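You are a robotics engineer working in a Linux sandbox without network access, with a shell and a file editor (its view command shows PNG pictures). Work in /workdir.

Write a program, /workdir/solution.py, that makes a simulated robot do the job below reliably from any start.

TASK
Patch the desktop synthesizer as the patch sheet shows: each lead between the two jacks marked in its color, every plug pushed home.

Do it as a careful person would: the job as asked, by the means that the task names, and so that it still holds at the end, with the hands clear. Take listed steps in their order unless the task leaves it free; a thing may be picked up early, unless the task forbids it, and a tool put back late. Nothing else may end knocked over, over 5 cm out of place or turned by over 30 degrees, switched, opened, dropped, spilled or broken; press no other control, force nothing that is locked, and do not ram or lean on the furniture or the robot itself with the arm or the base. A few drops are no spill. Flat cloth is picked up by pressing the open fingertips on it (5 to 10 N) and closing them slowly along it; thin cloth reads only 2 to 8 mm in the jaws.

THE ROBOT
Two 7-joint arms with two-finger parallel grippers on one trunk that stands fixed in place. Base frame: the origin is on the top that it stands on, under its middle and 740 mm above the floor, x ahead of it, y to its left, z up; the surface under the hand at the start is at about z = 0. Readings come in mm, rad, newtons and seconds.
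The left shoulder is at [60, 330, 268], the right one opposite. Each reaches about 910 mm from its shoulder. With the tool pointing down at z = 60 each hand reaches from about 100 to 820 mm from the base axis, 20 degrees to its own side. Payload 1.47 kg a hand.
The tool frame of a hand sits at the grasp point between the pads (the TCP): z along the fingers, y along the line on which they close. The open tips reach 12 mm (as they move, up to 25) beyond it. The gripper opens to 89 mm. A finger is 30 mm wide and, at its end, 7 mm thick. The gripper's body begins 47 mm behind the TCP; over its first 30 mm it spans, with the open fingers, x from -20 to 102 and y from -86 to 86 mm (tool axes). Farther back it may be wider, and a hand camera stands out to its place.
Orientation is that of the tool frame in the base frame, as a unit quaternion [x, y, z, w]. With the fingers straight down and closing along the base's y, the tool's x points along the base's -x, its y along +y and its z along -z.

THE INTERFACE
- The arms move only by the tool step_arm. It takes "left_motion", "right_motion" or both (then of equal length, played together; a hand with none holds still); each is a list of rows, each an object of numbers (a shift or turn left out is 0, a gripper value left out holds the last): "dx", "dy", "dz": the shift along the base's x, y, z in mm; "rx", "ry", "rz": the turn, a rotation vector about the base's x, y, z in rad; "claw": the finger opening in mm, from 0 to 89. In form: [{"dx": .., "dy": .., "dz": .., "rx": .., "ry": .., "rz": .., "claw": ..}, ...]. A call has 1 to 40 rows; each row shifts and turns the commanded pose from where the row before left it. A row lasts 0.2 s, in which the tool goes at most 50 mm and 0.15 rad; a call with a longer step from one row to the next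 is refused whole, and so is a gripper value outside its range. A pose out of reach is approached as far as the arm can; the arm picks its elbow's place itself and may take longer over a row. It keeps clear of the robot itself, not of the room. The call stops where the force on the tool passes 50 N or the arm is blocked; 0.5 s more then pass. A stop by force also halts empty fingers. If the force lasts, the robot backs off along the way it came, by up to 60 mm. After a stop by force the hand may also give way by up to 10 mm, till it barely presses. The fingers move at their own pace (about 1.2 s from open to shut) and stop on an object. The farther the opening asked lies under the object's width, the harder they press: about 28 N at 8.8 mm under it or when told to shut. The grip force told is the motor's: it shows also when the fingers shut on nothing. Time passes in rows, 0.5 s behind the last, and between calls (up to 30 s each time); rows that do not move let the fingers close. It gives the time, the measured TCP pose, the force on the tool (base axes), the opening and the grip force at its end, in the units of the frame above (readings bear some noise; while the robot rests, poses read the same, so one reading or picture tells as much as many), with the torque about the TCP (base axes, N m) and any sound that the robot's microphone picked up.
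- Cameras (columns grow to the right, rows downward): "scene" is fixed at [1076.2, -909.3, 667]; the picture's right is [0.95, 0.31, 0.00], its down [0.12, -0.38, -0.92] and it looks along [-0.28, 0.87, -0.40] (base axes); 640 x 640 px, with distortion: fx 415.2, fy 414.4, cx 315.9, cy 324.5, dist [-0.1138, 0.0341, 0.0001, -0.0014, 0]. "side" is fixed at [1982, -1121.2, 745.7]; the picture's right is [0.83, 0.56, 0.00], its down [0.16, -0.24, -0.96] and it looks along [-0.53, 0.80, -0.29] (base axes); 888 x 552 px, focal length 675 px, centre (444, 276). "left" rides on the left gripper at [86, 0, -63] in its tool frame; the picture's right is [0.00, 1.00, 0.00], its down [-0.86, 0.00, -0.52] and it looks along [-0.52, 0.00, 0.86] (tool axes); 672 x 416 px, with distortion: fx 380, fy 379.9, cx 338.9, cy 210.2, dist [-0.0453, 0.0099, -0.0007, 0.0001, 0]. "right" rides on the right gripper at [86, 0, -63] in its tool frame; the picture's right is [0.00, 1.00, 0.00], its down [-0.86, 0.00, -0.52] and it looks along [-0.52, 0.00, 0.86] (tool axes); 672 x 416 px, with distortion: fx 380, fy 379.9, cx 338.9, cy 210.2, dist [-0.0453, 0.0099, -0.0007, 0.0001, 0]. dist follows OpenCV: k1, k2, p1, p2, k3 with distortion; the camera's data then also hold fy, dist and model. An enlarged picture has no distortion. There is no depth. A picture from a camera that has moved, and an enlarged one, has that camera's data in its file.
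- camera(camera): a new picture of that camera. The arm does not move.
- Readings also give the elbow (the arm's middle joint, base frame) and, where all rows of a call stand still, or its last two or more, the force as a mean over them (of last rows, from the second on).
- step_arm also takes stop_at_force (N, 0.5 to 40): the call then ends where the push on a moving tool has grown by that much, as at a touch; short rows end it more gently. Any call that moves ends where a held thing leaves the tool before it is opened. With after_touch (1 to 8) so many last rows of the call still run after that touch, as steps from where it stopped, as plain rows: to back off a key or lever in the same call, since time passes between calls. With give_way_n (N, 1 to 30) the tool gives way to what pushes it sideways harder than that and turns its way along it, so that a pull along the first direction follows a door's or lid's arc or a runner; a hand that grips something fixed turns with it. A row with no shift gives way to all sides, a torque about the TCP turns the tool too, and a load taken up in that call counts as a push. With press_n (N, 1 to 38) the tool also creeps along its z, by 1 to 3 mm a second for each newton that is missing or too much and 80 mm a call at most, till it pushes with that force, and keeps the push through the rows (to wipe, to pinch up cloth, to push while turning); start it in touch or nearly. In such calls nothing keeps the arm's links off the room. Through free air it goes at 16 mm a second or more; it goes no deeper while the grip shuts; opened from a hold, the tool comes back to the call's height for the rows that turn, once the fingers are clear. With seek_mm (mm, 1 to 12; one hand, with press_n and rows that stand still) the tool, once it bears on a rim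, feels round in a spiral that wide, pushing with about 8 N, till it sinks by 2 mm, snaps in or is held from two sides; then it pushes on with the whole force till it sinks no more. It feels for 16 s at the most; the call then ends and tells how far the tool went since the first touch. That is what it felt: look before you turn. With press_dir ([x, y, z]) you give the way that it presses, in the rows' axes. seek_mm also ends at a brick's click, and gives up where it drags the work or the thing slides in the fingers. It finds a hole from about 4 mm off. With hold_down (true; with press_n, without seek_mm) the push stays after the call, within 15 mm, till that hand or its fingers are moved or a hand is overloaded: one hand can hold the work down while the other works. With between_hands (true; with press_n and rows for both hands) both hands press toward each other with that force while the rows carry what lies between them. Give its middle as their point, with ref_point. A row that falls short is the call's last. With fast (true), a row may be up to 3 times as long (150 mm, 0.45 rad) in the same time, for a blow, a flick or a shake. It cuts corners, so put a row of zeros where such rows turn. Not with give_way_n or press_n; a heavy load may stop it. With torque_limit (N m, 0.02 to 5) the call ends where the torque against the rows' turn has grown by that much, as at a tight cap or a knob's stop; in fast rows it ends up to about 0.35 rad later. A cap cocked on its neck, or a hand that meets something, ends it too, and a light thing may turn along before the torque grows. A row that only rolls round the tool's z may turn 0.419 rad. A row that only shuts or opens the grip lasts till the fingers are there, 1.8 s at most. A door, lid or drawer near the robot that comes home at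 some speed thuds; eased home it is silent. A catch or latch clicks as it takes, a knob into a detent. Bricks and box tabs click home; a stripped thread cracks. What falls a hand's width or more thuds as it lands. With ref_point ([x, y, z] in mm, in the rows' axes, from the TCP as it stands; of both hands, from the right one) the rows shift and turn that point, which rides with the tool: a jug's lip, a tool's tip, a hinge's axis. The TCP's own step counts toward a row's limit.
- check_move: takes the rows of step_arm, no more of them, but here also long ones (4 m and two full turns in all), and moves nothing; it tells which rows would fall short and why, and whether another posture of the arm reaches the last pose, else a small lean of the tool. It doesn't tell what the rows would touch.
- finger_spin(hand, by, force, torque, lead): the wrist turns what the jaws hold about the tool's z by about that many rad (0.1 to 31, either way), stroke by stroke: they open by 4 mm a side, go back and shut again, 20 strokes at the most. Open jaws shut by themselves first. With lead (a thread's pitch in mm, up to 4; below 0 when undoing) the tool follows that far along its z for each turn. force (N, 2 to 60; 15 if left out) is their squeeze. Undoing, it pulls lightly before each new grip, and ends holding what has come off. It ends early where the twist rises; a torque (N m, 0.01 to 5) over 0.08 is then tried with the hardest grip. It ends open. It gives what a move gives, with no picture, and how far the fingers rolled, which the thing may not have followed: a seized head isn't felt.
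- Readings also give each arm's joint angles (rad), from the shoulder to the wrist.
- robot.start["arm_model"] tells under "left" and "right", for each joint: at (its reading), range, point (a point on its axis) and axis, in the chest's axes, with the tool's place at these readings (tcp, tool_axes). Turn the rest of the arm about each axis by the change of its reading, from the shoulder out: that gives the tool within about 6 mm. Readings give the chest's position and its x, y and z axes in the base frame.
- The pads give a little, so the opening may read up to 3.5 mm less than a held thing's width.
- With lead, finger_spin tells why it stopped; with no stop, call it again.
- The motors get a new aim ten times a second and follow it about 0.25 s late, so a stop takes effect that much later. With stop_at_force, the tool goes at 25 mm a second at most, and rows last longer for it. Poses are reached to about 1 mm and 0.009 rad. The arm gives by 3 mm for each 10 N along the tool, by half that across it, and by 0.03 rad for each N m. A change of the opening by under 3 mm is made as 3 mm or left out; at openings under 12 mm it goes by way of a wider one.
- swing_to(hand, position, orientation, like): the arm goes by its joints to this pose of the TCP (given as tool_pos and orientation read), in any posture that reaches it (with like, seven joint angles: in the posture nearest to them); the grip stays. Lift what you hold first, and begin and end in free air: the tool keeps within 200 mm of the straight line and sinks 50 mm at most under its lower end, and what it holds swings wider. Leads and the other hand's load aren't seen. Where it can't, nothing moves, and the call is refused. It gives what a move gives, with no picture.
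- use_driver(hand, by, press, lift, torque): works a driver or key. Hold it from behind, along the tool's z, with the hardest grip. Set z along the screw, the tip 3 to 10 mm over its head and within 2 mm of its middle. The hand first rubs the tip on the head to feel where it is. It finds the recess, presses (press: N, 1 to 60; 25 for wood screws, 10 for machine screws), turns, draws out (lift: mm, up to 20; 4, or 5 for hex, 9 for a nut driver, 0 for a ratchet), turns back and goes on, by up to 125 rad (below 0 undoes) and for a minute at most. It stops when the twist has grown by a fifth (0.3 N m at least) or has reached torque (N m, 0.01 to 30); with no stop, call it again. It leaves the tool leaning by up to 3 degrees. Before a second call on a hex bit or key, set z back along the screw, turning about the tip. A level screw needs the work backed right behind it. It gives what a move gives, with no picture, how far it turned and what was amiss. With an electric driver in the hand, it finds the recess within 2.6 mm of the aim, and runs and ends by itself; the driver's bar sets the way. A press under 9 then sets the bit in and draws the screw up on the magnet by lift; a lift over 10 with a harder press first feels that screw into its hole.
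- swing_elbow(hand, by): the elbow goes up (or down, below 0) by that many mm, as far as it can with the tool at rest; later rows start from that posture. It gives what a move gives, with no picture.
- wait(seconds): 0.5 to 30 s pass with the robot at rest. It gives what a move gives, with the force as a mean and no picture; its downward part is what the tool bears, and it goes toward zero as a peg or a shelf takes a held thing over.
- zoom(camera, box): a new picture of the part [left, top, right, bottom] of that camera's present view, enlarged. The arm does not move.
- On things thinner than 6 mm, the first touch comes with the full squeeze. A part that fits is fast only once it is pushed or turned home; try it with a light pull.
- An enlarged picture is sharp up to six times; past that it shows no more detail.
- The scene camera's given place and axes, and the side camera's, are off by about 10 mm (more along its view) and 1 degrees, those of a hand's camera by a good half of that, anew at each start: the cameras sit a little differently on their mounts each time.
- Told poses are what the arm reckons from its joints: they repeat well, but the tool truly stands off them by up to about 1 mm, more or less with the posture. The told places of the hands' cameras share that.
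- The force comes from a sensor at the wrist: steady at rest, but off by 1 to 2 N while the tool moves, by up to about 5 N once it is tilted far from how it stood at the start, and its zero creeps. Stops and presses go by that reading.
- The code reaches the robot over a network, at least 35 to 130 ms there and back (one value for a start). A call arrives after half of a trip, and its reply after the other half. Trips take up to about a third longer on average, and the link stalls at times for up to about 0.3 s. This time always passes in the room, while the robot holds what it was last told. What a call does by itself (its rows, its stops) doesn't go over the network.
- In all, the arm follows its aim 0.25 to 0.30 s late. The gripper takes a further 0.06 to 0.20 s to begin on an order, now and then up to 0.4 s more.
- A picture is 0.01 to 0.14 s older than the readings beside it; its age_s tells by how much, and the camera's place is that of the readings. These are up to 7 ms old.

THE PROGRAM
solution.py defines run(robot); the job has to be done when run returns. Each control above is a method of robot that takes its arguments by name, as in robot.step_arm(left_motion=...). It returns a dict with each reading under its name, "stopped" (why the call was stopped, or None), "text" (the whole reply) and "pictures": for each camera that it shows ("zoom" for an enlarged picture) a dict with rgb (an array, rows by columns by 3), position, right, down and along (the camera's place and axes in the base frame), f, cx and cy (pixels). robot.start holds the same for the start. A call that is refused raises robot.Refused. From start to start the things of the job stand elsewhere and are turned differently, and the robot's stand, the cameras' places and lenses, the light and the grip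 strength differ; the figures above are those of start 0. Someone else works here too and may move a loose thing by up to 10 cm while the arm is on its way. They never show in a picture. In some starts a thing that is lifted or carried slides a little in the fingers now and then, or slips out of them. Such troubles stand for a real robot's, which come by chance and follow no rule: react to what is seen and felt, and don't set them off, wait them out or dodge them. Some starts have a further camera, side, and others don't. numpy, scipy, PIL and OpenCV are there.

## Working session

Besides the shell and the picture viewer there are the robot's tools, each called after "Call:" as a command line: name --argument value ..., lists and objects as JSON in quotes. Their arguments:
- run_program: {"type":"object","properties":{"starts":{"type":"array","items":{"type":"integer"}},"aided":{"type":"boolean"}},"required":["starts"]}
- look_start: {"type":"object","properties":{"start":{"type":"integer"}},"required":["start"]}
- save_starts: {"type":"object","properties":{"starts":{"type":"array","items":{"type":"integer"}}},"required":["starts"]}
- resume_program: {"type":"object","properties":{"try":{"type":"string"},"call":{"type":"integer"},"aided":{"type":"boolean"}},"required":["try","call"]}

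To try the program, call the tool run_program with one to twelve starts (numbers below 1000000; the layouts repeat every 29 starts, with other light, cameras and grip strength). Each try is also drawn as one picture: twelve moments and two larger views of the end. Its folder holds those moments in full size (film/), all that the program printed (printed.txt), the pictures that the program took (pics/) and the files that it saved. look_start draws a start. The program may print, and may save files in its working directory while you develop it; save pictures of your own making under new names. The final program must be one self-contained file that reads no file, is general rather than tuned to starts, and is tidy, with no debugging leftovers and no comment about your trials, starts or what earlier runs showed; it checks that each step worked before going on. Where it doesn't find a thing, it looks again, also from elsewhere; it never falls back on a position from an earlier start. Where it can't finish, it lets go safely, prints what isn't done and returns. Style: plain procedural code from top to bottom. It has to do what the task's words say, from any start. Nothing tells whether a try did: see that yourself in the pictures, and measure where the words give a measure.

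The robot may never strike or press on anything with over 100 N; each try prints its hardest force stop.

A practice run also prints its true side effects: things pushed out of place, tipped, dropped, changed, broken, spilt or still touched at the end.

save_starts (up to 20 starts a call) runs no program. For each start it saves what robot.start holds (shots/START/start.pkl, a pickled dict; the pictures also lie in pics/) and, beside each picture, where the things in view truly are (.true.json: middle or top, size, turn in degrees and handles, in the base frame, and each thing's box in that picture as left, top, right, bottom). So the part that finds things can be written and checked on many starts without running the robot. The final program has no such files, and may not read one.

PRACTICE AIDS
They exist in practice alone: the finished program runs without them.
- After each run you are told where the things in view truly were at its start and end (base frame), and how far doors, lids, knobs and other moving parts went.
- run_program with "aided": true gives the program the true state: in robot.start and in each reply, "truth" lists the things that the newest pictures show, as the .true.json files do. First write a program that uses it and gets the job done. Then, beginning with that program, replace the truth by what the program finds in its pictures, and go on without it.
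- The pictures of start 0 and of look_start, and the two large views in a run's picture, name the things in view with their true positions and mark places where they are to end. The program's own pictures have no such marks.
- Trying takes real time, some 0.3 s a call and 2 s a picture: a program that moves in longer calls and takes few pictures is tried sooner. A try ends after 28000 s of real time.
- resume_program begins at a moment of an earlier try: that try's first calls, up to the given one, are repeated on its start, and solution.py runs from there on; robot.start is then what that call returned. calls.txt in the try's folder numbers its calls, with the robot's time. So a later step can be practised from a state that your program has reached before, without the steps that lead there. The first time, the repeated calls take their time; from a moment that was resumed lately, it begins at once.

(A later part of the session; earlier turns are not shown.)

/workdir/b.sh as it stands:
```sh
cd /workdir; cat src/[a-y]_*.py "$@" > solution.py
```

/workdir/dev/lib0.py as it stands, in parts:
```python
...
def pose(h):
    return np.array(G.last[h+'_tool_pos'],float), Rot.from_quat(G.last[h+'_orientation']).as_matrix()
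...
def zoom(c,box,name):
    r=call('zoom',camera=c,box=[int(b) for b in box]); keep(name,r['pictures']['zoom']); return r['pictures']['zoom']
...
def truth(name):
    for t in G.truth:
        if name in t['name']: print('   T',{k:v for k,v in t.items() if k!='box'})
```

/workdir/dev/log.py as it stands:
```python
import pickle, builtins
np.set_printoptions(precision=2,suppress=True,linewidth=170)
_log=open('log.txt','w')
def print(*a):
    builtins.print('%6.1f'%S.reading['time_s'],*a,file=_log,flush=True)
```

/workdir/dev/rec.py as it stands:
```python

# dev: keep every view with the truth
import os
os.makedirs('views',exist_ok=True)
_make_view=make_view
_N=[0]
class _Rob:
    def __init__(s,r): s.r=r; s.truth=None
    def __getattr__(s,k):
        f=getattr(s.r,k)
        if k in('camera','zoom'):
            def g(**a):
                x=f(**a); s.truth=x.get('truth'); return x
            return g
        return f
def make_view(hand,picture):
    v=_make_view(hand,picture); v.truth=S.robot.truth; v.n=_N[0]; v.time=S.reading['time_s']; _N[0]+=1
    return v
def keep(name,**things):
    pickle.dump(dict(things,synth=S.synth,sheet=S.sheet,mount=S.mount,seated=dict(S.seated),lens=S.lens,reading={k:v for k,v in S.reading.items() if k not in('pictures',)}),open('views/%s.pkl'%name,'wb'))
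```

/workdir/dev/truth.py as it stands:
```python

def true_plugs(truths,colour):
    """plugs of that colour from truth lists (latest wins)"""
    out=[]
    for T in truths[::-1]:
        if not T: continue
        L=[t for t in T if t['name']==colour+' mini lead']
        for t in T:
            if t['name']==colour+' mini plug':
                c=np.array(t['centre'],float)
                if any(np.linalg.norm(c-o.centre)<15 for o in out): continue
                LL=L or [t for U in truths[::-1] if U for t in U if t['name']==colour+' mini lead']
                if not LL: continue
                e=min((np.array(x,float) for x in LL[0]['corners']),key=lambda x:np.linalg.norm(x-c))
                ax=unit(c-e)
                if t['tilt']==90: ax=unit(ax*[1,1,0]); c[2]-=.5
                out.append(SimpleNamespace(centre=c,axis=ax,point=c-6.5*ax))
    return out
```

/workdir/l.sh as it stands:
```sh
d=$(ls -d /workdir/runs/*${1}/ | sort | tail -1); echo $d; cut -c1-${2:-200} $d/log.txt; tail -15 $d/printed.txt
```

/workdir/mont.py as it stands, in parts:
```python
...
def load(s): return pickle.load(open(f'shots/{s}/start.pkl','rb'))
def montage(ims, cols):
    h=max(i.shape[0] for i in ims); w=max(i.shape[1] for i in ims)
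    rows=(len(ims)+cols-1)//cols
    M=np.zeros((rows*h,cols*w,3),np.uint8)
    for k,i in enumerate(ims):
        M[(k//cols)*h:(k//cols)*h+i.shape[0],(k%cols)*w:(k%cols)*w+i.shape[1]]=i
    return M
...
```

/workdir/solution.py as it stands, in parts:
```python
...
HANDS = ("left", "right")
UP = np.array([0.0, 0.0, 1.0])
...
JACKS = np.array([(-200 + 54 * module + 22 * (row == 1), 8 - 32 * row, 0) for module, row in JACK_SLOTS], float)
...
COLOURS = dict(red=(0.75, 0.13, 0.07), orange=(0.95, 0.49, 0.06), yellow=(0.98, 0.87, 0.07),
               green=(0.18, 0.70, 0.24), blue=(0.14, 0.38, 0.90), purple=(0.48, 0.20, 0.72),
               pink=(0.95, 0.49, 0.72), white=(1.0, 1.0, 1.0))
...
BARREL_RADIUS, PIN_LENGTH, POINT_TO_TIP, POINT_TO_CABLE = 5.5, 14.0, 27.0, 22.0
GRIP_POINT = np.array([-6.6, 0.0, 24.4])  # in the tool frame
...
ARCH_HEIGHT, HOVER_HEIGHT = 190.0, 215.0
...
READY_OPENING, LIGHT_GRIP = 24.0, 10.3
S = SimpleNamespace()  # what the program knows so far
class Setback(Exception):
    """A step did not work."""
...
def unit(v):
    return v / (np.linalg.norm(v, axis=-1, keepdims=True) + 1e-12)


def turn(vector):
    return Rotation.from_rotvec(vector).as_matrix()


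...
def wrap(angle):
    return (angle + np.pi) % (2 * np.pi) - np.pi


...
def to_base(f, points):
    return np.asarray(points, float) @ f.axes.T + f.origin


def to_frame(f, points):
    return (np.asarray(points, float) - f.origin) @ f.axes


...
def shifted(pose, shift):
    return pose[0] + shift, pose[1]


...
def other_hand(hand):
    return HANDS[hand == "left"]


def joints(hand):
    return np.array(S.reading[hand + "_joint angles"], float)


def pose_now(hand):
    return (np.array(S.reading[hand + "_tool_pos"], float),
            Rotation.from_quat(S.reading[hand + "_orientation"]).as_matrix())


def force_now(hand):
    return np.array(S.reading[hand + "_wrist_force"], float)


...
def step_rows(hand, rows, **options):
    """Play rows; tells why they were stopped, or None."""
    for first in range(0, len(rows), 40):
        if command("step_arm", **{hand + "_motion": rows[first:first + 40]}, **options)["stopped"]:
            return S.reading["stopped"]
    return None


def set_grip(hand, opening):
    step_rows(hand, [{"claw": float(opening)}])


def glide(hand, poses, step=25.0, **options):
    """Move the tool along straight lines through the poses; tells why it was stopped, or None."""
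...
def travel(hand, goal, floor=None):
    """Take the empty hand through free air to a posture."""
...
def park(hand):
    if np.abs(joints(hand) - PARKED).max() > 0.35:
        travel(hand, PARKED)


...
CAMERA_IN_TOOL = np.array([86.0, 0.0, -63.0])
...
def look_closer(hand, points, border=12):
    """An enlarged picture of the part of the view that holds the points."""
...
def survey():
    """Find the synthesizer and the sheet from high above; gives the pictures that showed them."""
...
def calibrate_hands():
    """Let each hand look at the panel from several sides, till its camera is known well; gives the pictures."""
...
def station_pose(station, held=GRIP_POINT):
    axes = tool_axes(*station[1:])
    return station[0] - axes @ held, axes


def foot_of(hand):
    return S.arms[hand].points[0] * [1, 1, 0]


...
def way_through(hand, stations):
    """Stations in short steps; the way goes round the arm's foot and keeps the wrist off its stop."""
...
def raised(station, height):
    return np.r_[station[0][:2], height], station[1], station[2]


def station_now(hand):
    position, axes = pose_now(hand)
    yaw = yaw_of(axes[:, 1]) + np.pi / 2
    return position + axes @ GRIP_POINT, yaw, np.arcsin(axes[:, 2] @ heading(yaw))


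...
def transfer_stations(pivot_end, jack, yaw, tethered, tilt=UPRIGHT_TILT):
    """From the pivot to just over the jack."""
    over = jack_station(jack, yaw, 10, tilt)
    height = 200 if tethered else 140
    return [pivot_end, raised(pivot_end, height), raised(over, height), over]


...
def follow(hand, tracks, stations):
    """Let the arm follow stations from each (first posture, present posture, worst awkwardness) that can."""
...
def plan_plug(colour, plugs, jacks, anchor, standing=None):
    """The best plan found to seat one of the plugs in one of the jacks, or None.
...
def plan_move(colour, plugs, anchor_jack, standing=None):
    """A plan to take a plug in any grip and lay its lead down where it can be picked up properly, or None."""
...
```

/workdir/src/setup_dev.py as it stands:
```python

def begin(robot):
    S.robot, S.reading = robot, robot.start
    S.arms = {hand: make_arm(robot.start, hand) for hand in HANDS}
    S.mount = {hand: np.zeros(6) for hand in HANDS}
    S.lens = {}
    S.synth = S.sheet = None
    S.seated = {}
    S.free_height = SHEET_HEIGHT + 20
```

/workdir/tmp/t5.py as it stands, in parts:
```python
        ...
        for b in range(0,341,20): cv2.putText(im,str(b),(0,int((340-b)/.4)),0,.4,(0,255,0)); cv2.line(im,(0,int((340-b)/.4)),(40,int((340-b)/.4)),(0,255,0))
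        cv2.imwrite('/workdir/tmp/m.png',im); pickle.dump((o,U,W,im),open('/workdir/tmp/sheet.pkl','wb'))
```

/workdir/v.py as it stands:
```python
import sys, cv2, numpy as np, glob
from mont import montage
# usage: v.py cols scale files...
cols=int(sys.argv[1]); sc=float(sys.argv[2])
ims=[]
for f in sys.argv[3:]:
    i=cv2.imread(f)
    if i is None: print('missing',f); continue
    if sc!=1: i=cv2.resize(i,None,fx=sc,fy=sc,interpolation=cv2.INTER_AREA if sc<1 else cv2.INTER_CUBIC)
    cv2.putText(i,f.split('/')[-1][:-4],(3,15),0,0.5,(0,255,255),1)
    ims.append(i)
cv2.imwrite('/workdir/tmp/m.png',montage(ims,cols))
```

```bash
cd /workdir; cat > src/j_handle.py <<'E'

# ---------------------------------------------------------------- handling a plug

def go_along(hand, way, step=20.0, held=GRIP_POINT, **options):
    """Move along the stations; anything that stops the hand is a setback."""
    stopped = glide(hand, [station_pose(station, held) for station in way], step, **options)
    if stopped:
        raise Setback("the hand was stopped: " + stopped)


def go_to(hand, station, step=20.0, **options):
    go_along(hand, way_through(hand, [station_now(hand), station]), step, **options)


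def settle(hand, pose, tolerance):
    """Correct what is left of the way to a pose close by."""
    for _ in range(4):
        if np.linalg.norm(pose_now(hand)[0] - pose[0]) < tolerance:
            return
        glide(hand, [pose], 4)


def check_grip(hand):
    width = S.reading[hand + "_grip_width"]
    if not LIGHT_GRIP + 0.4 < width < 2 * BARREL_RADIUS + 2:
        raise Setback("the fingers hold no plug (%.1f mm)" % width)


def pick_up(plan):
    hand, pick = plan.hand, plan.pick
    go_along(hand, way_through(hand, [station_now(hand), raised(pick, HOVER_HEIGHT), raised(pick, pick[0][2] + 14)]), 25)
    if glide(hand, [station_pose(pick)], 4, stop_at_force=5):
        glide(hand, [shifted(pose_now(hand), UP)])
    else:
        settle(hand, station_pose(pick), 0.8)
    set_grip(hand, 0 if plan.jack is None else LIGHT_GRIP)
    check_grip(hand)


def stand_up(plan):
    """Turn the plug in the light grip against the synthesizer's front, then grip it firmly."""
    glide(plan.hand, [station_pose(plan.pivot[1])], 5, stop_at_force=8)
    go_along(plan.hand, plan.pivot[2:], 6)
    check_grip(plan.hand)
    set_grip(plan.hand, 0)
    check_grip(plan.hand)


def let_go(hand):
    set_grip(hand, READY_OPENING)
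    go_to(hand, raised(station_now(hand), station_now(hand)[0][2] + 40), 10)
    go_to(hand, raised(station_now(hand), HOVER_HEIGHT))


def tip_pose(tip, axes, place):
    return place - axes @ tip, axes


def push_in(hand, colour, jack):
    """Feel for the panel's height beside the jack, then put the pin in and press it home."""
    hole, tip, sight = aim(hand, colour, jack)
    axes = pose_now(hand)[1]
    glide(hand, [tip_pose(tip, axes, hole + 6 * axes[:, 1] + 4 * UP)], 5)
    if not glide(hand, [tip_pose(tip, axes, hole + 6 * axes[:, 1] - 5 * UP)], 1.5, stop_at_force=4):
        raise Setback("the pin did not meet the panel")
    position, axes = pose_now(hand)
    tip = tip + sight * (hole[2] - (position + axes @ tip)[2]) / (axes @ sight)[2]
    glide(hand, [shifted(pose_now(hand), 3 * UP)], 5)
    glide(hand, [tip_pose(tip, axes, hole + 2.5 * UP)], 4)
    settle(hand, tip_pose(tip, axes, hole + 2.5 * UP), 0.5)

    def depth():
        position, axes = pose_now(hand)
        return (hole - position - axes @ tip)[2]

    glide(hand, [tip_pose(tip, axes, hole - 5 * UP)], 1.0, stop_at_force=7)
    note("entered", depth(), force_now(hand), S.reading["stopped"])
    if depth() < 2:
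        step_rows(hand, [{}] * 2, press_n=10, press_dir=[0, 0, -1], seek_mm=4)
        note("sought", depth(), S.reading["text"].splitlines()[-2:])
    if depth() < 2:
        raise Setback("the pin did not find the jack")
    for force in (18, 27, 36):
        step_rows(hand, [{}] * 5, press_n=force, press_dir=[0, 0, -1])
        note("pressed", force, depth(), force_now(hand), "snap" in S.reading["text"])
        if "snap" in S.reading["text"]:
            return
    raise Setback("the plug did not go home")


def carry_out(colour, plan, tethered):
    hand = plan.hand
    pick_up(plan)
    go_along(hand, plan.carry)
    check_grip(hand)
    if plan.jack is None:
        S.lying[colour] = plan.laid
        return let_go(hand)
    stand_up(plan)
    tip, tilt = measure_held(hand, colour)
    stations = transfer_stations(plan.pivot[2], plan.jack, plan.yaw, tethered, tilt)
    go_along(hand, way_through(hand, stations), held=tip - POINT_TO_TIP * np.array([np.sin(tilt), 0, np.cos(tilt)]))
    check_grip(hand)
    push_in(hand, colour, plan.jack)
    S.seated[plan.jack] = colour
    S.lying[colour] = []
    if not tethered:
        away = unit((plan.resting_place - to_base(S.synth, JACKS[plan.jack])) * [1, 1, 0])
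        S.lying[colour] = [SimpleNamespace(point=np.array(plan.resting_place), axis=away)]
    let_go(hand)


def make_plan(colour, jacks, standing=None):
    free = [jack for jack in jacks if jack not in S.seated]
    taken = next((jack for jack in jacks if jack in S.seated), None)
    anchor = None if taken is None else to_base(S.synth, JACKS[taken] + 35 * UP)
    plugs = S.lying[colour]
    return plan_plug(colour, plugs, free, anchor, standing) or plan_move(colour, plugs, taken, standing)


def look_at_plug(hand, colour, plug):
    """Two close pictures from either side of the plug; notes what they show of it."""
    station, views = raised(station_now(hand), HOVER_HEIGHT), []
    for options in (((0, 70), (70, 0), (0, 0)), ((0, -70), (-70, 0), (0, -35))):
        for shift in options:
            side = station[0] + turn(UP * station[1])[:, :2] @ shift, station[1], station[2]
            q = joints(hand)[None]
            if len(follow(hand, (q, q, np.zeros(1)), way_through(hand, [station_now(hand), side]))[0]):
                go_to(hand, side, 30)
                views.append(look_closer(hand, plug.point + 90 * np.array([[1, 1, 0], [1, -1, 0], [-1, 1, 0], [-1, -1, 0]])))
                break
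    return find_plugs(colour, views, plug.point, 90)


def seat_next(colour, jacks):
    """One pick of this lead: it seats a plug, or lays the lead down where that can be done."""
    plan = make_plan(colour, jacks)
    if plan is None:
        raise Setback("no way to take the %s lead" % colour)
    note("plan", colour, describe(plan))
    park(other_hand(plan.hand))
    travel(plan.hand, plan.posture)
    seen = look_at_plug(plan.hand, colour, plan.plug)
    if not seen:
        raise Setback("the %s plug is not where it was" % colour)
    note("seen", to_frame(S.synth, seen[0].point), "axis", seen[0].axis @ S.synth.axes, "off", seen[0].point - plan.plug.point)
    S.lying[colour] = seen[:1]
    plan = make_plan(colour, jacks, plan.hand) if plan.jack is None else make_plan(colour, jacks, plan.hand)
    if plan is not None:
        note("then", describe(plan))
        carry_out(colour, plan, any(jack in S.seated for jack in jacks))
E
cat > dev/t_aid.py <<'E'

note=print
def describe(p):
    if p.jack is None: return 'move %s %.2f %s'%(p.hand,p.cost,[to_frame(S.synth,l.point)[:2].round() for l in p.laid])
    pv=to_frame(S.synth,p.pivot[1][0])
    return '%s j%d %.2f %s u=%d yaw %d H %d rest %s'%(p.hand,p.jack,p.cost,'pin' if pv[2]>0 else 'rear',round(pv[0]),round(np.degrees(wrap(p.yaw-S.synth.yaw))),max(x[0][2] for x in p.carry),p.resting_place and to_frame(S.synth,p.resting_place)[:2].round())
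_K=[0]
def kp(kind,**k):
    keep('%03d_%s'%(_K[0],kind),**k); _K[0]+=1
def find_plugs(colour,views,centre,reach):
    kp('plug',views=views,colour=colour,centre=centre)
    P=[p for p in true_plugs([v.truth for v in views],colour) if not any(np.linalg.norm(p.centre-to_base(S.synth,JACKS[j]))<12 for j in S.seated)]
    return sorted([p for p in P if np.linalg.norm(p.point-centre)<200],key=lambda p:np.linalg.norm(p.point-centre))
def held_view(hand):
    p,R=pose_now(hand)
    return look_closer(hand,p+np.array([[x,y,z] for x in(-22,22) for y in(-24,24) for z in (20,70)])@R.T)
def held_truth(hand,colour,v):
    p,R=pose_now(hand)
    T=[t for t in v.truth if t['name']==colour+' mini plug']
    t=min(T,key=lambda t:np.linalg.norm(t['centre']-p)); c=R.T@(t['centre']-p)
    return c,t
def measure_held(hand,colour):
    v=held_view(hand); kp('held',views=[v],colour=colour)
    c,t=held_truth(hand,colour,v); a=np.radians(t['tilt']); S.tilt=a
    print('held',c,t['tilt'])
    return c*[1,0,1]+20.5*np.array([np.sin(a),0,np.cos(a)]),a
def aim(hand,colour,jack):
    v=held_view(hand); kp('aim',views=[v],colour=colour,jack=jack)
    c,t=held_truth(hand,colour,v); p,R=pose_now(hand)
    tip=c+R.T@[0,0,-20.5]; print('aim',c,t['tilt'])
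    return to_base(S.synth,JACKS[jack]),tip,unit(tip-CAMERA_IN_TOOL)
def scene_zoom(name):
    import json
    c=S.robot.start['pictures']['scene']; P=to_base(S.synth,[[u,v,z] for u in(-330,330) for v in(-270,80) for z in(-50,150)])
    d=(P-c['position'])@np.c_[c['right'],c['down'],c['along']]; px=np.array([c['cx'],c['cy']])+c['f']*d[:,:2]/d[:,2:]
    lo,hi=np.clip(px.min(0),0,600),np.clip(px.max(0),40,640)
    cv2.imwrite(name+'.png',S.robot.zoom(camera='scene',box=[int(x) for x in(*lo,*hi)])['pictures']['zoom']['rgb'][...,::-1])
def run(robot):
    begin(_Rob(robot))
    views=survey(); cal=calibrate_hands()
    patch={'red': [1, 2], 'yellow': [3, 8], 'orange': [4, 5], 'green': [7, 10], 'pink': [9, 14], 'blue': [11, 17], 'purple': [12, 13], 'white': [15, 18]}
    T=[v.truth for v in views+cal]
    S.lying={c:true_plugs(T,c) for c in COLOURS}
    for c,p in S.lying.items():
        if len(p)==1: p.append(SimpleNamespace(point=p[0].point-294*p[0].axis,axis=-p[0].axis))
    def lane(c,a,b,w):
        A,B=S.lying[a],S.lying[b]
        S.lying[c]=[SimpleNamespace(point=p.point+w*(min(B,key=lambda o:np.linalg.norm(o.point-p.point)).point-p.point),axis=p.axis) for p in A]
    lane('pink','yellow','blue',.5); lane('white','yellow','blue',-.5); lane('purple','red','green',-1)
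    S.table=cv2.convexHull(np.array([p.point[:2] for P in S.lying.values() for p in P]+[foot_of(h)[:2] for h in HANDS],np.float32))
    feet=np.array([to_frame(S.synth,foot_of(h)) for h in HANDS])
    rev=any(f[1]<0 and 0<f[0]<260 for f in feet)
    for colour in sorted(patch,key=lambda c:JACKS[patch[c],0].mean()*(-1 if rev else 1)):
        for k in range(4):
            if all(j in S.seated for j in patch[colour]): break
            try: seat_next(colour,patch[colour])
            except Setback as e:
                print('SETBACK',e); scene_zoom('fail_'+colour)
                for h in HANDS:
                    if station_now(h)[0][2]<200 or S.reading[h+'_grip_width']<20: let_go(h)
                break
            scene_zoom('s%03d_%s'%(_K[0],colour))
E
cat > d.sh <<'E'
cd /workdir; ./b.sh src/setup_dev.py dev/log.py dev/rec.py dev/truth.py "$@"
E
chmod +x d.sh; ./d.sh dev/t_aid.py; python3 -c "import ast;ast.parse(open('solution.py').read())"
```

```text
(no output)
```

Call:
run_program --starts '[0,6]' --aided true

```text
start 0: the program ran to its end; ended at 620 s after 350 calls; force stops 3, the hardest at 50 N; side effects: none; picture: runs/017_start0/film.png
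truly, at the start (base frame, mm): red mini lead middle [489.0, -176.0, 11.0]; red mini plug middle [643.0, -178.0, 14.0], turned -93.0 degrees; red mini plug middle [336.0, -174.0, 14.0], turned 87.0 degrees; orange mini lead middle [488.0, -240.0, 11.0]; orange mini plug middle [642.0, -242.0, 14.0], turned -93.0 degrees; orange mini plug middle [335.0, -238.0, 14.0], turned 87.0 degrees; yellow mini lead middle [481.0, 430.0, 11.0]; yellow mini plug middle [635.0, 426.0, 14.0], turned -94.0 degrees; yellow mini plug middle [328.0, 434.0, 14.0], turned 86.0 degrees; green mini lead middle [489.0, -208.0, 11.0]; green mini plug middle [642.0, -210.0, 14.0], turned -93.0 degrees; green mini plug middle [335.0, -206.0, 14.0], turned 87.0 degrees; blue mini lead middle [483.0, 494.0, 11.0]; blue mini plug middle [636.0, 490.0, 14.0], turned -94.0 degrees; purple mini lead middle [490.0, -144.0, 11.0]; purple mini plug middle [643.0, -146.0, 14.0], turned -93.0 degrees
truly, at the end (base frame, mm): red mini lead middle [535.0, -42.0, 66.0]; red mini plug middle [622.0, 58.0, 6.0], turned -145.0 degrees; red mini plug middle [453.0, -87.0, 60.0], turned 0.0 degrees; orange mini lead middle [484.0, 26.0, 56.0]; orange mini plug middle [604.0, -24.0, 6.0], turned -125.0 degrees; orange mini plug middle [393.0, 23.0, 62.0], turned 2.0 degrees; yellow mini lead middle [508.0, 25.0, 59.0]; yellow mini plug middle [424.0, -10.0, 62.0], turned 0.0 degrees; yellow mini plug middle [617.0, 104.0, 6.0], turned -139.0 degrees; green mini lead middle [475.0, 77.0, 56.0]; green mini plug middle [525.0, -28.0, 8.0], turned -57.0 degrees; green mini plug middle [396.0, 130.0, 57.0], turned 10.0 degrees; blue mini lead middle [556.0, 167.0, 22.0]; blue mini plug middle [422.0, 148.0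, 57.0], turned 59.0 degrees; blue mini plug middle [682.0, 244.0, 6.0], turned 132.0 degrees; purple mini lead middle [547.0, 114.0, 71.0]

start 6: the program crashed; ended at 525 s after 339 calls; force stops 2, the hardest at 50 N; side effects: skiff is still touched; skiff lead blue a is still touched; skiff lead orange is still touched; skiff lead yellow is still touched; picture: runs/017_start6/film.png
truly, at the start (base frame, mm): red mini lead middle [150.0, 123.0, 11.0]; red mini plug middle [-4.0, 122.0, 14.0], turned 88.0 degrees; red mini plug middle [303.0, 123.0, 14.0], turned -93.0 degrees; orange mini lead middle [150.0, 187.0, 11.0]; orange mini plug middle [-4.0, 186.0, 14.0], turned 88.0 degrees; orange mini plug middle [303.0, 187.0, 14.0], turned -92.0 degrees; yellow mini lead middle [165.0, -484.0, 11.0]; yellow mini plug middle [11.0, -484.0, 14.0], turned 88.0 degrees; yellow mini plug middle [318.0, -484.0, 14.0], turned -92.0 degrees; green mini lead middle [150.0, 155.0, 11.0]; green mini plug middle [-4.0, 154.0, 14.0], turned 88.0 degrees; green mini plug middle [303.0, 155.0, 14.0], turned -92.0 degrees; blue mini lead middle [165.0, -548.0, 11.0]; blue mini plug middle [11.0, -548.0, 14.0], turned 88.0 degrees; blue mini plug middle [318.0, -548.0, 14.0], turned -92.0 degrees; purple mini lead middle [150.0, 91.0, 11.0]
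truly, at the end (base frame, mm): red mini lead middle [150.0, 102.0, 11.0]; red mini plug middle [0.0, 119.0, 14.0], turned 72.0 degrees; red mini plug middle [301.0, 123.0, 14.0], turned -80.0 degrees; orange mini lead middle [228.0, -98.0, 92.0]; orange mini plug middle [247.0, -91.0, 61.0], turned -136.0 degrees; orange mini plug middle [184.0, -36.0, 57.0], turned -147.0 degrees; yellow mini lead middle [239.0, -124.0, 86.0]; yellow mini plug middle [216.0, -58.0, 57.0], turned 151.0 degrees; yellow mini plug middle [247.0, -145.0, 62.0], turned -93.0 degrees; green mini lead middle [151.0, -184.0, 66.0]; green mini plug middle [17.0, -161.0, 7.0], turned -7.0 degrees; green mini plug middle [246.0, -199.0, 57.0], turned -180.0 degrees; blue mini lead middle [186.0, -416.0, 44.0]; blue mini plug middle [105.0, -383.0, 13.0], turned -35.0 degrees; blue mini plug middle [149.0, -531.0, 15.0], turned 130.0 degrees; purple mini lead middle [150.0, 88.0, 11.0]
Traceback (most recent call last):
  File "solution.py", line 1325, in run
    try: seat_next(colour,patch[colour])
         ~~~~~~~~~^^^^^^^^^^^^^^^^^^^^^^
  File "solution.py", line 1217, in seat_next
    carry_out(colour, plan, any(jack in S.seated for jack in jacks))
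    ~~~~~~~~~^^^^^^^^^^^^^^^^^^^^^^^^^^^^^^^^^^^^^^^^^^^^^^^^^^^^^^^
  File "solution.py", line 1170, in carry_out
    push_in(hand, colour, plan.jack)
    ~~~~~~~^^^^^^^^^^^^^^^^^^^^^^^^^
  File "solution.py", line 1154, in push_in
    raise Setback("the plug did not go home")
<run_path>.Setback: the plug did not go home

During handling of the above exception, another exception occurred:

Traceback (most recent call last):
  File "solution.py", line 1329, in run
    if station_now(h)[0][2]<200 or S.reading[h+'_grip_width']<20: let_go(h)
                                                                  ~~~~~~^^^
  File "solution.py", line 1117, in let_go
    go_to(hand, raised(station_now(hand), station_now(hand)[0][2] + 40), 10)
    ~~~~~^^^^^^^^^^^^^^^^^^^^^^^^^^^^^^^^^^^^^^^^^^^^^^^^^^^^^^^^^^^^^^^^^^^
  File "solution.py", line 1078, in go_to
    go_along(hand, way_through(hand, [station_now(hand), station]), step, **options)
    ~~~~~~~~^^^^^^^^^^^^^^^^^^^^^^^^^^^^^^^^^^^^^^^^^^^^^^^^^^^^^^^^^^^^^^^^^^^^^^^^
  File "solution.py", line 1074, in go_along
    raise Setback("the hand was stopped: " + stopped)
<run_path>.Setback: the hand was stopped: stopped in row 2 (left hand): the force on the tool passed its limit at 50 N (the readings are from after the stop); the commanded pose is now the measured one
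```

```bash
cd /workdir; ./l.sh start0 170 | grep -v "^truly\|^start"
```

```text
/workdir/runs/017_start0/
  65.7 plan red right j1 1.44 pin u=-200 yaw 90 H 330 rest [ -48. -208.]
  85.1 seen [-287.15   60.68  -35.66] axis [-0.01  1.    0.  ] off [0. 0. 0.]
  85.1 then right j1 1.44 pin u=-200 yaw 90 H 330 rest [ -48. -208.]
 107.5 held [-6.39  1.01 32.7 ] 32
 111.9 aim [-6.38  0.48 31.91] 0
 122.0 entered 4.605672457749385 [-2.3 -1.6  2.1] None
 123.6 pressed 18 9.091227024339013 [-9.1 -5.7 18.7] False
 125.3 pressed 27 13.478169474816752 [-10.1  -7.2  25.2] False
 126.5 pressed 36 15.089521089282755 [-1.  -1.   0.5] False
 126.5 SETBACK the plug did not go home
 131.3 plan orange right j5 1.73 pin u=0 yaw 90 H 330 rest [-148. -200.]
 142.7 seen [-351.16   61.1   -35.66] axis [-0.01  1.    0.  ] off [0. 0. 0.]
 142.7 then right j5 1.68 pin u=0 yaw 90 H 330 rest [-148. -200.]
 165.3 held [-7.   0.3 33. ] 29
 169.7 aim [-7.57  0.5  33.22] 1
 179.6 entered -7.105427357601002e-15 [-1.4 -0.1 -0.4] stopped in row 7 (right hand): the force on the tool changed by as much as was asked; the commanded pose now lies o
 192.7 sought 11.250609678206843 ['stops so far: 1, the hardest at 50 N', 'stopped in row 2 (right hand): it sank and bears again, or is held from two sides; the commande
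 194.3 pressed 18 12.3975784423763 [-3.4 -6.7 18.2] False
 196.0 pressed 27 15.441951975178654 [-3.7 -8.8 25.6] False
 197.6 pressed 36 15.798602188376513 [ -5.6 -12.   38. ] False
 197.6 SETBACK the plug did not go home
 203.7 plan yellow left j3 2.18 pin u=-150 yaw 90 H 330 rest [ -16. -210.]
 225.7 seen [ 315.61 -219.94  -35.66] axis [-0.03 -1.    0.  ] off [0. 0. 0.]
 225.7 then left j3 1.84 pin u=-150 yaw 90 H 330 rest [ -16. -210.]
 255.0 held [-6.24 -0.25 31.71] 39
 259.7 aim [-6.59 -0.43 31.01] 1
 266.4 entered 0.7010334969154783 [-2.6 -0.5 -0.2] stopped in row 8 (left hand): the force on the tool changed by as much as was asked; the commanded pose now lies on the
 269.2 sought 7.624139657838818 ['stops so far: 1, the hardest at 50 N', 'stopped in row 2 (left hand): it sank and bears again, or is held from two sides; the commanded 
 270.8 pressed 18 9.361016575289767 [-7.3  4.7 17.3] False
 272.2 pressed 27 11.133733684006536 [-5.8  4.6 11.3] False
 273.6 pressed 36 11.05606743985922 [-2.4 -0.5  0.4] False
 273.6 SETBACK the plug did not go home
 278.4 plan green right j10 2.00 pin u=100 yaw 90 H 330 rest [ -40. -200.]
 304.4 seen [-319.16   61.39  -35.66] axis [-0.01  1.    0.  ] off [0. 0. 0.]
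 304.4 then right j10 1.61 pin u=100 yaw 90 H 330 rest [ -40. -200.]
 327.5 held [-9.23  0.35 32.96] 25
 331.8 aim [-9.08 -0.35 32.29] 1
 341.9 entered 1.792707998283241 [1.1 1.2 2.5] None
 357.7 sought 11.276037536546454 ['stops so far: 3, the hardest at 50 N', 'stopped in row 2 (right hand): it sank and bears again, or is held from two sides; the commande
 359.3 pressed 18 12.1904546043749 [-5.4 -7.5 18.3] False
 360.9 pressed 27 12.968150086188622 [ -5.6 -11.3  27.1] False
 362.6 pressed 36 16.886909091465377 [ -6.6 -17.3  37. ] True
 368.0 plan green right j7 0.87 rear u=-75 yaw -90 H 115 rest None
 379.3 seen [ -51.05 -189.8   -39.32] axis [-0.74 -0.61 -0.28] off [ -9.98 -11.32   4.35]
 379.3 then right j7 1.11 rear u=-75 yaw -90 H 115 rest None
 394.7 held [-0.   -1.06 27.9 ] 58
 399.6 aim [-0.27 -0.21 29.09] 19
 411.3 entered 0.20000000000000284 [ 1.9 -0.2  1.4] stopped in row 8 (right hand): the force on the tool changed by as much as was asked; the commanded pose now lies on t
 428.5 sought 5.822845383596373 ['chest axes: [[1.0, 0.0, 0.0001], [0.0, 1.0, 0.0], [-0.0001, 0.0, 1.0]]', 'stops so far: 3, the hardest at 50 N']
 430.1 pressed 18 5.7765883506931885 [-2.8 -5.4 17.9] False
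 431.7 pressed 27 6.509041858243613 [-6.  -7.  26.4] False
 433.3 pressed 36 12.82927278857052 [-9.5 -8.7 35.1] False
 433.3 SETBACK the plug did not go home
 439.1 plan pink left j9 1.96 pin u=-25 yaw 90 H 330 rest [ 114. -208.]
 457.4 SETBACK the pink plug is not where it was
 457.4 plan purple left j12 1.61 pin u=0 yaw 120 H 330 rest [-136. -208.]
 467.6 seen [-256.52 -233.06  -35.66] axis [ 0.01 -1.    0.  ] off [-1.  0.  0.]
 467.6 then left j12 1.60 pin u=0 yaw 120 H 330 rest [-136. -208.]
 493.1 held [-6.57 -0.67 32.99] 28
 497.5 aim [-6.04 -0.58 32.19] 1
 507.7 entered 1.3400438348180899 [-2.  -0.1  0.6] stopped in row 8 (left hand): the force on the tool changed by as much as was asked; the commanded pose now lies on the
 511.0 sought 8.31400748657422 ['stops so far: 3, the hardest at 50 N', 'stopped in row 2 (left hand): it sank and bears again, or is held from two sides; the commanded p
 512.6 pressed 18 8.907857829295935 [-7.2  5.1 17.8] False
 514.2 pressed 27 13.09404107665317 [-8.8  7.9 25.5] False
 515.9 pressed 36 15.974118697107713 [-13.3  11.8  37.6] False
 515.9 SETBACK the plug did not go home
 521.9 plan blue left j11 1.51 pin u=0 yaw 90 H 330 rest [ 145. -210.]
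 535.5 seen [ 379.63 -220.36  -35.66] axis [-0.03 -1.    0.  ] off [0. 0. 0.]
 535.5 then left j11 1.52 pin u=-25 yaw 90 H 330 rest [  94. -232.]
 562.7 held [-7.38 -0.25 30.93] 35
 567.4 aim [-7.47  0.48 30.7 ] 1
 575.9 entered -0.8230375818340221 [-0.8  4.6  5.2] stopped in row 7 (left hand): the force on the tool changed by as much as was asked; the commanded pose now lies on th
 589.9 sought 7.053659504268474 ['stops so far: 3, the hardest at 50 N', 'stopped in row 2 (left hand): it sank and bears again, or is held from two sides; the commanded 
 591.5 pressed 18 8.627154518469446 [-2.7  4.8 17.7] False
 593.2 pressed 27 10.268214877440826 [-3.5  8.1 25.3] False
 594.8 pressed 36 13.21676158894067 [-3.6 10.2 35. ] False
 594.8 SETBACK the plug did not go home
 601.5 plan white left j18 1.79 rear u=200 yaw -30 H 330 rest [  26. -144.]
 619.8 SETBACK the white plug is not where it was
```

```bash
cd /workdir; ./l.sh start6 150 | grep -v "^truly\|^start" | head -70; ls runs/017_start0/*.png runs/017_start6/*.png | xargs -n1 basename | tr '\n' ' '; grep -n "snap" runs/017_start0/calls.txt | head; tail -3 runs/017_start0/calls.txt | cut -c1-200
```

```text
/workdir/runs/017_start6/
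  67.4 plan white move right 1.97 [array([-294., -125.]), array([  -0., -125.])]
  79.0 SETBACK the white plug is not where it was
  79.0 plan blue right j11 3.05 pin u=-150 yaw 60 H 330 rest [ -18. -232.]
  89.0 seen [ 371.2  -220.06  -36.57] axis [ 0.01 -1.    0.  ] off [0. 0. 0.]
  89.0 then right j11 3.06 pin u=-150 yaw 60 H 330 rest [ -18. -232.]
 114.8 SETBACK the fingers hold no plug (0.0 mm)
 119.8 plan purple right j13 2.56 pin u=-200 yaw 90 H 330 rest [ -37. -178.]
 130.6 SETBACK the purple plug is not where it was
 130.6 plan pink move right 1.73 [array([-294., -125.]), array([  -0., -125.])]
 141.9 SETBACK the pink plug is not where it was
 141.9 plan green right j10 2.71 pin u=-200 yaw 90 H 330 rest [ -40. -200.]
 156.4 seen [-334.02   53.28  -36.57] axis [-0.01  1.    0.  ] off [0. 0. 0.]
 156.4 then right j10 2.71 pin u=-200 yaw 90 H 330 rest [ -40. -200.]
 183.3 held [-5.71 -0.55 31.7 ] 29
 188.6 aim [-5.18  0.31 32.07] 0
 195.3 entered 4.120521406303162 [ 0.5 -3.   3.9] None
 196.9 pressed 18 9.45205184465226 [-1.9 -2.7 15.4] False
 198.5 pressed 27 14.570604409964261 [-3.2 -6.6 24.3] True
 203.5 plan green left j7 0.94 rear u=-100 yaw -90 H 115 rest None
 220.9 seen [ -14.07 -196.81  -41.23] axis [-0.6  -0.75 -0.28] off [  2.66 -25.59   3.35]
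 220.9 plan green move left 1.29 [array([ -40., -200.])]
 231.8 Trying another way: the arm refused a swing
 232.8 Trying another way: the arm refused a swing
 232.8 Trying another way: the arm refused a swing
 232.8 SETBACK no free way for the left arm
 232.8 plan yellow move right 1.89 [array([-294., -125.]), array([  -0., -125.])]
 250.2 seen [304.84  73.42 -36.57] axis [-0.01  1.    0.  ] off [0. 0. 0.]
 250.2 then move right 1.90 [array([-294., -125.]), array([  -0., -125.])]
 277.4 plan yellow right j3 3.75 pin u=-125 yaw 60 H 330 rest [-332.  -80.]
 287.6 seen [  -1.96 -130.79  -42.15] axis [ 0.99  0.04 -0.14] off [-5.77  2.    2.42]
 287.6 plan yellow right j3 3.91 pin u=-125 yaw 60 H 330 rest [-332.  -80.]
 294.1 seen [  -1.96 -130.79  -42.15] axis [ 0.99  0.04 -0.14] off [0. 0. 0.]
 294.1 then right j3 3.89 pin u=-125 yaw 60 H 330 rest [-332.  -80.]
 317.2 held [-7.26  0.76 32.73] 27
 321.2 aim [-7.42  0.04 33.3 ] 1
 328.7 entered 3.9531656848374865 [2.8 0.2 3.4] None
 330.3 pressed 18 11.174870511099122 [ 0.9 -2.3 13.9] False
 331.9 pressed 27 17.1757338346332 [-3.3 -6.  27.3] True
 337.3 plan yellow right j8 2.60 rear u=-150 yaw 90 H 115 rest None
 346.7 seen [-277.75 -123.7   -33.23] axis [-0.75  0.6  -0.28] off [-44.48 -53.57  11.35]
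 346.7 then right j8 2.95 rear u=-150 yaw 90 H 115 rest None
 367.1 held [-2.31  0.08 30.81] 34
 377.9 aim [-2.48  0.38 30.15] 1
 384.6 entered 4.062549413006522 [ 0.5 -0.6  4.5] None
 386.1 pressed 18 9.554038379621467 [-2.1 -2.8 15.3] False
 387.7 pressed 27 12.066695034718386 [-2.8 -4.  25. ] False
 389.3 pressed 36 14.816357000180084 [-6.4 -6.1 35.3] True
 395.9 plan orange right j4 3.07 pin u=-175 yaw 120 H 330 rest [-354. -112.]
 404.4 seen [-366.02   53.02  -36.57] axis [-0.01  1.    0.  ] off [0. 0. 0.]
 404.4 then right j4 3.07 pin u=-175 yaw 120 H 330 rest [-354. -112.]
 426.4 held [-6.66  0.24 32.69] 31
 430.4 aim [-6.6   0.17 32.52] 0
 440.2 entered 3.3859450164040936 [2.9 0.1 2.7] None
 441.8 pressed 18 10.043411389214306 [ 1.8 -3.2 14.5] False
 443.3 pressed 27 15.530322084956957 [2.2 0.3 0.8] True
 447.9 plan orange right j5 2.95 rear u=-200 yaw 90 H 115 rest None
 459.1 seen [-275.53 -151.78  -33.05] axis [-0.9   0.3  -0.31] off [-40.76 -77.82  11.52]
 459.1 plan orange left j5 2.55 pin u=0 yaw 90 H 115 rest None
 479.4 seen [-275.53 -151.78  -33.05] axis [-0.9   0.3  -0.31] off [0. 0. 0.]
 479.4 then left j5 2.15 pin u=0 yaw 90 H 115 rest None
 495.8 held [-7.56 -0.46 27.69] 27
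 500.8 aim [-8.15 -0.76 27.77] 1
 509.2 entered 0.21272979886391852 [0.1 0.2 0.6] stopped in row 8 (left hand): the force on the tool changed by as much as was asked; the commanded po
 517.2 sought 9.064666820688217 ['stops so far: 1, the hardest at 50 N', 'stopped in row 2 (left hand): it sank and bears again, or is held from two s
 518.8 pressed 18 9.182402004457778 [-3.5  6.3 16.5] False
 520.4 pressed 27 9.741788919283564 [-7.2 10.6 27.8] False
 522.0 pressed 36 9.991828269382019 [-9.2 14.3 36.6] False
 522.0 SETBACK the plug did not go home
  File "<frozen runpy>", line 88, in _run_code
fail_blue.png fail_green.png fail_orange.png fail_pink.png fail_purple.png fail_red.png fail_white.png fail_yellow.png film.png s012_green.png fail_blue.png fail_green.png fail_orange.png fail_pink.png fail_purple.png fail_white.png film.png s007_green.png s008_green.png s009_yellow.png s010_yellow.png s013_yellow.png s016_yellow.png s019_orange.png s020_orange.png 348 619.8 s step_arm
349 619.9 s zoom
350 620.0 s zoom
```

```bash
cd /workdir; cat > hv.py <<'E'
import sys,pickle,glob,cv2,numpy as np
from mont import montage
# hv.py cols scale pkl...
ims=[]
for f in sys.argv[3:]:
    for v in pickle.load(open(f,'rb'))['views']:
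        i=cv2.resize(v.rgb[...,::-1].copy(),None,fx=float(sys.argv[2]),fy=float(sys.argv[2]),interpolation=cv2.INTER_AREA)
        cv2.putText(i,f.split('/')[-1][:-4],(3,15),0,0.5,(0,255,255),1); ims.append(i)
cv2.imwrite('/workdir/tmp/m.png',montage(ims,int(sys.argv[1])))
E
cat mont.py; python3 hv.py 4 0.6 $(ls runs/017_start0/views/*held* runs/017_start0/views/*aim* | sort)
```

```text
import sys, pickle, numpy as np, cv2
def load(s): return pickle.load(open(f'shots/{s}/start.pkl','rb'))
def montage(ims, cols):
    h=max(i.shape[0] for i in ims); w=max(i.shape[1] for i in ims)
    rows=(len(ims)+cols-1)//cols
    M=np.zeros((rows*h,cols*w,3),np.uint8)
    for k,i in enumerate(ims):
        M[(k//cols)*h:(k//cols)*h+i.shape[0],(k%cols)*w:(k%cols)*w+i.shape[1]]=i
    return M
if __name__=='__main__':
    a,b=int(sys.argv[1]),int(sys.argv[2])
    ims=[]
    for s in range(a,b):
        S=load(s)
        for c in ['right','left']:
            i=S['pictures'][c]['rgb'][...,::-1].copy()
            cv2.putText(i,f'{s} {c}',(5,400),0,0.8,(255,255,255),2)
            ims.append(i)
        i=S['pictures']['scene']['rgb'][...,::-1]
        ims.append(cv2.resize(i,(416,416),interpolation=cv2.INTER_AREA))
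    M=montage(ims,3)[:,:672*2+416]
    cv2.imwrite('tmp/m.png',M)
```

View /workdir/tmp/m.png

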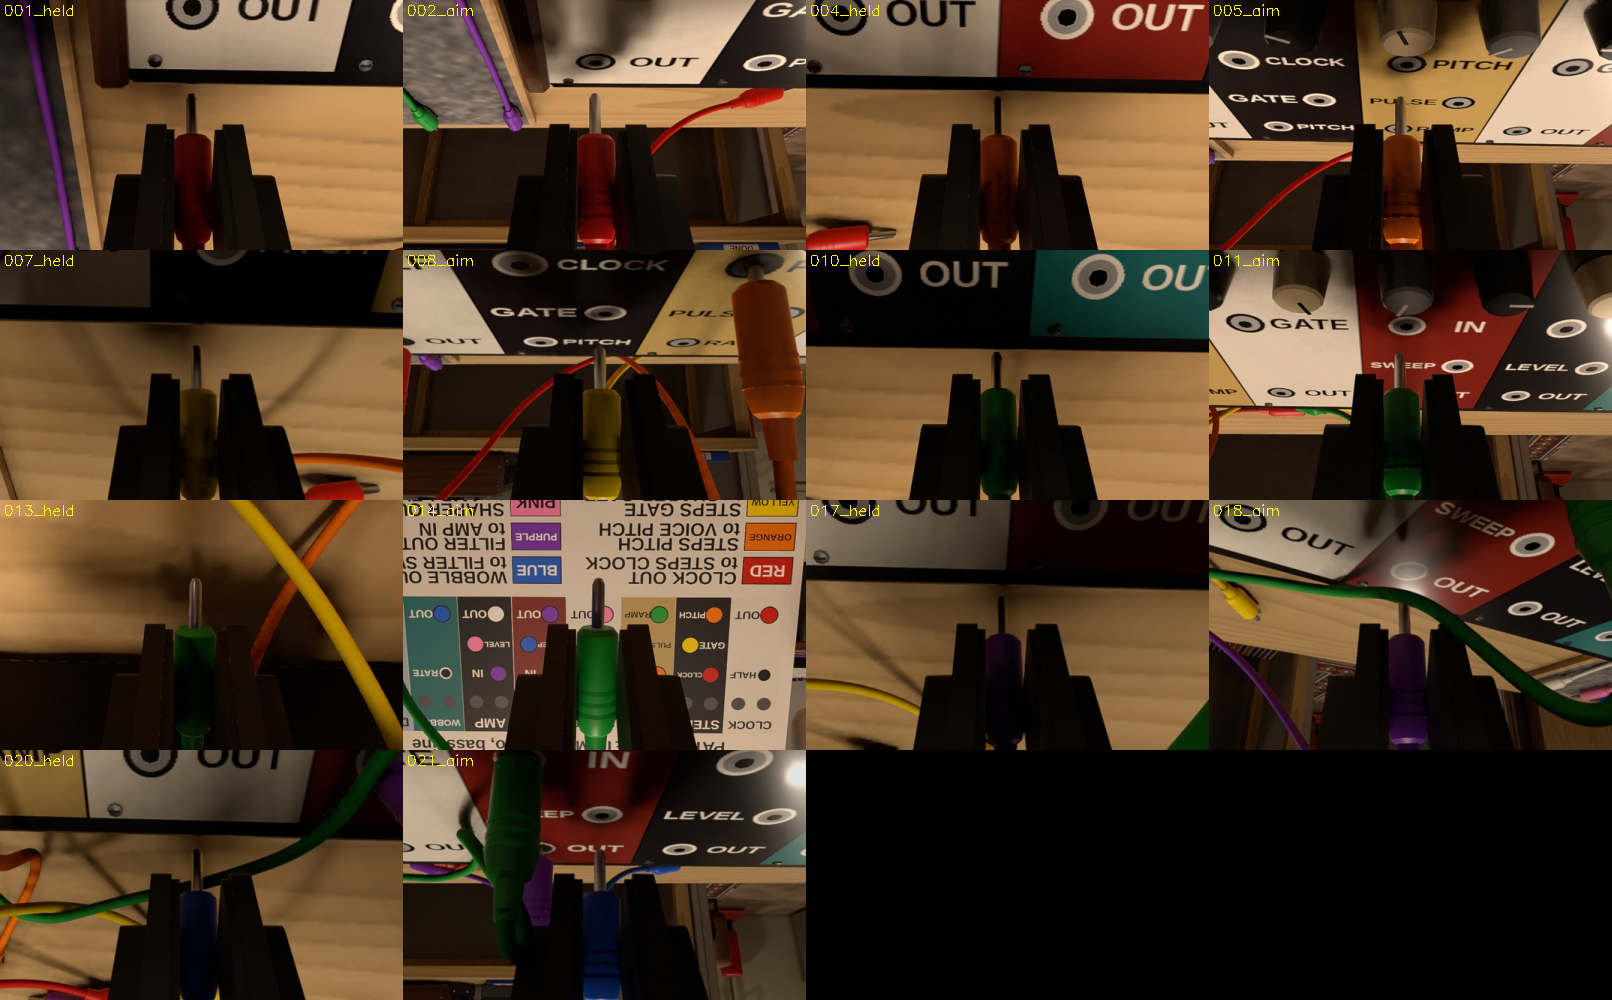

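```bash
cd /workdir; python3 v.py 3 0.85 runs/017_start0/{fail_red,s012_green,fail_green}.png runs/017_start6/{s007_green,s010_yellow,s013_yellow,s016_yellow,s019_orange,fail_orange}.png
```

```text
(no output)
```

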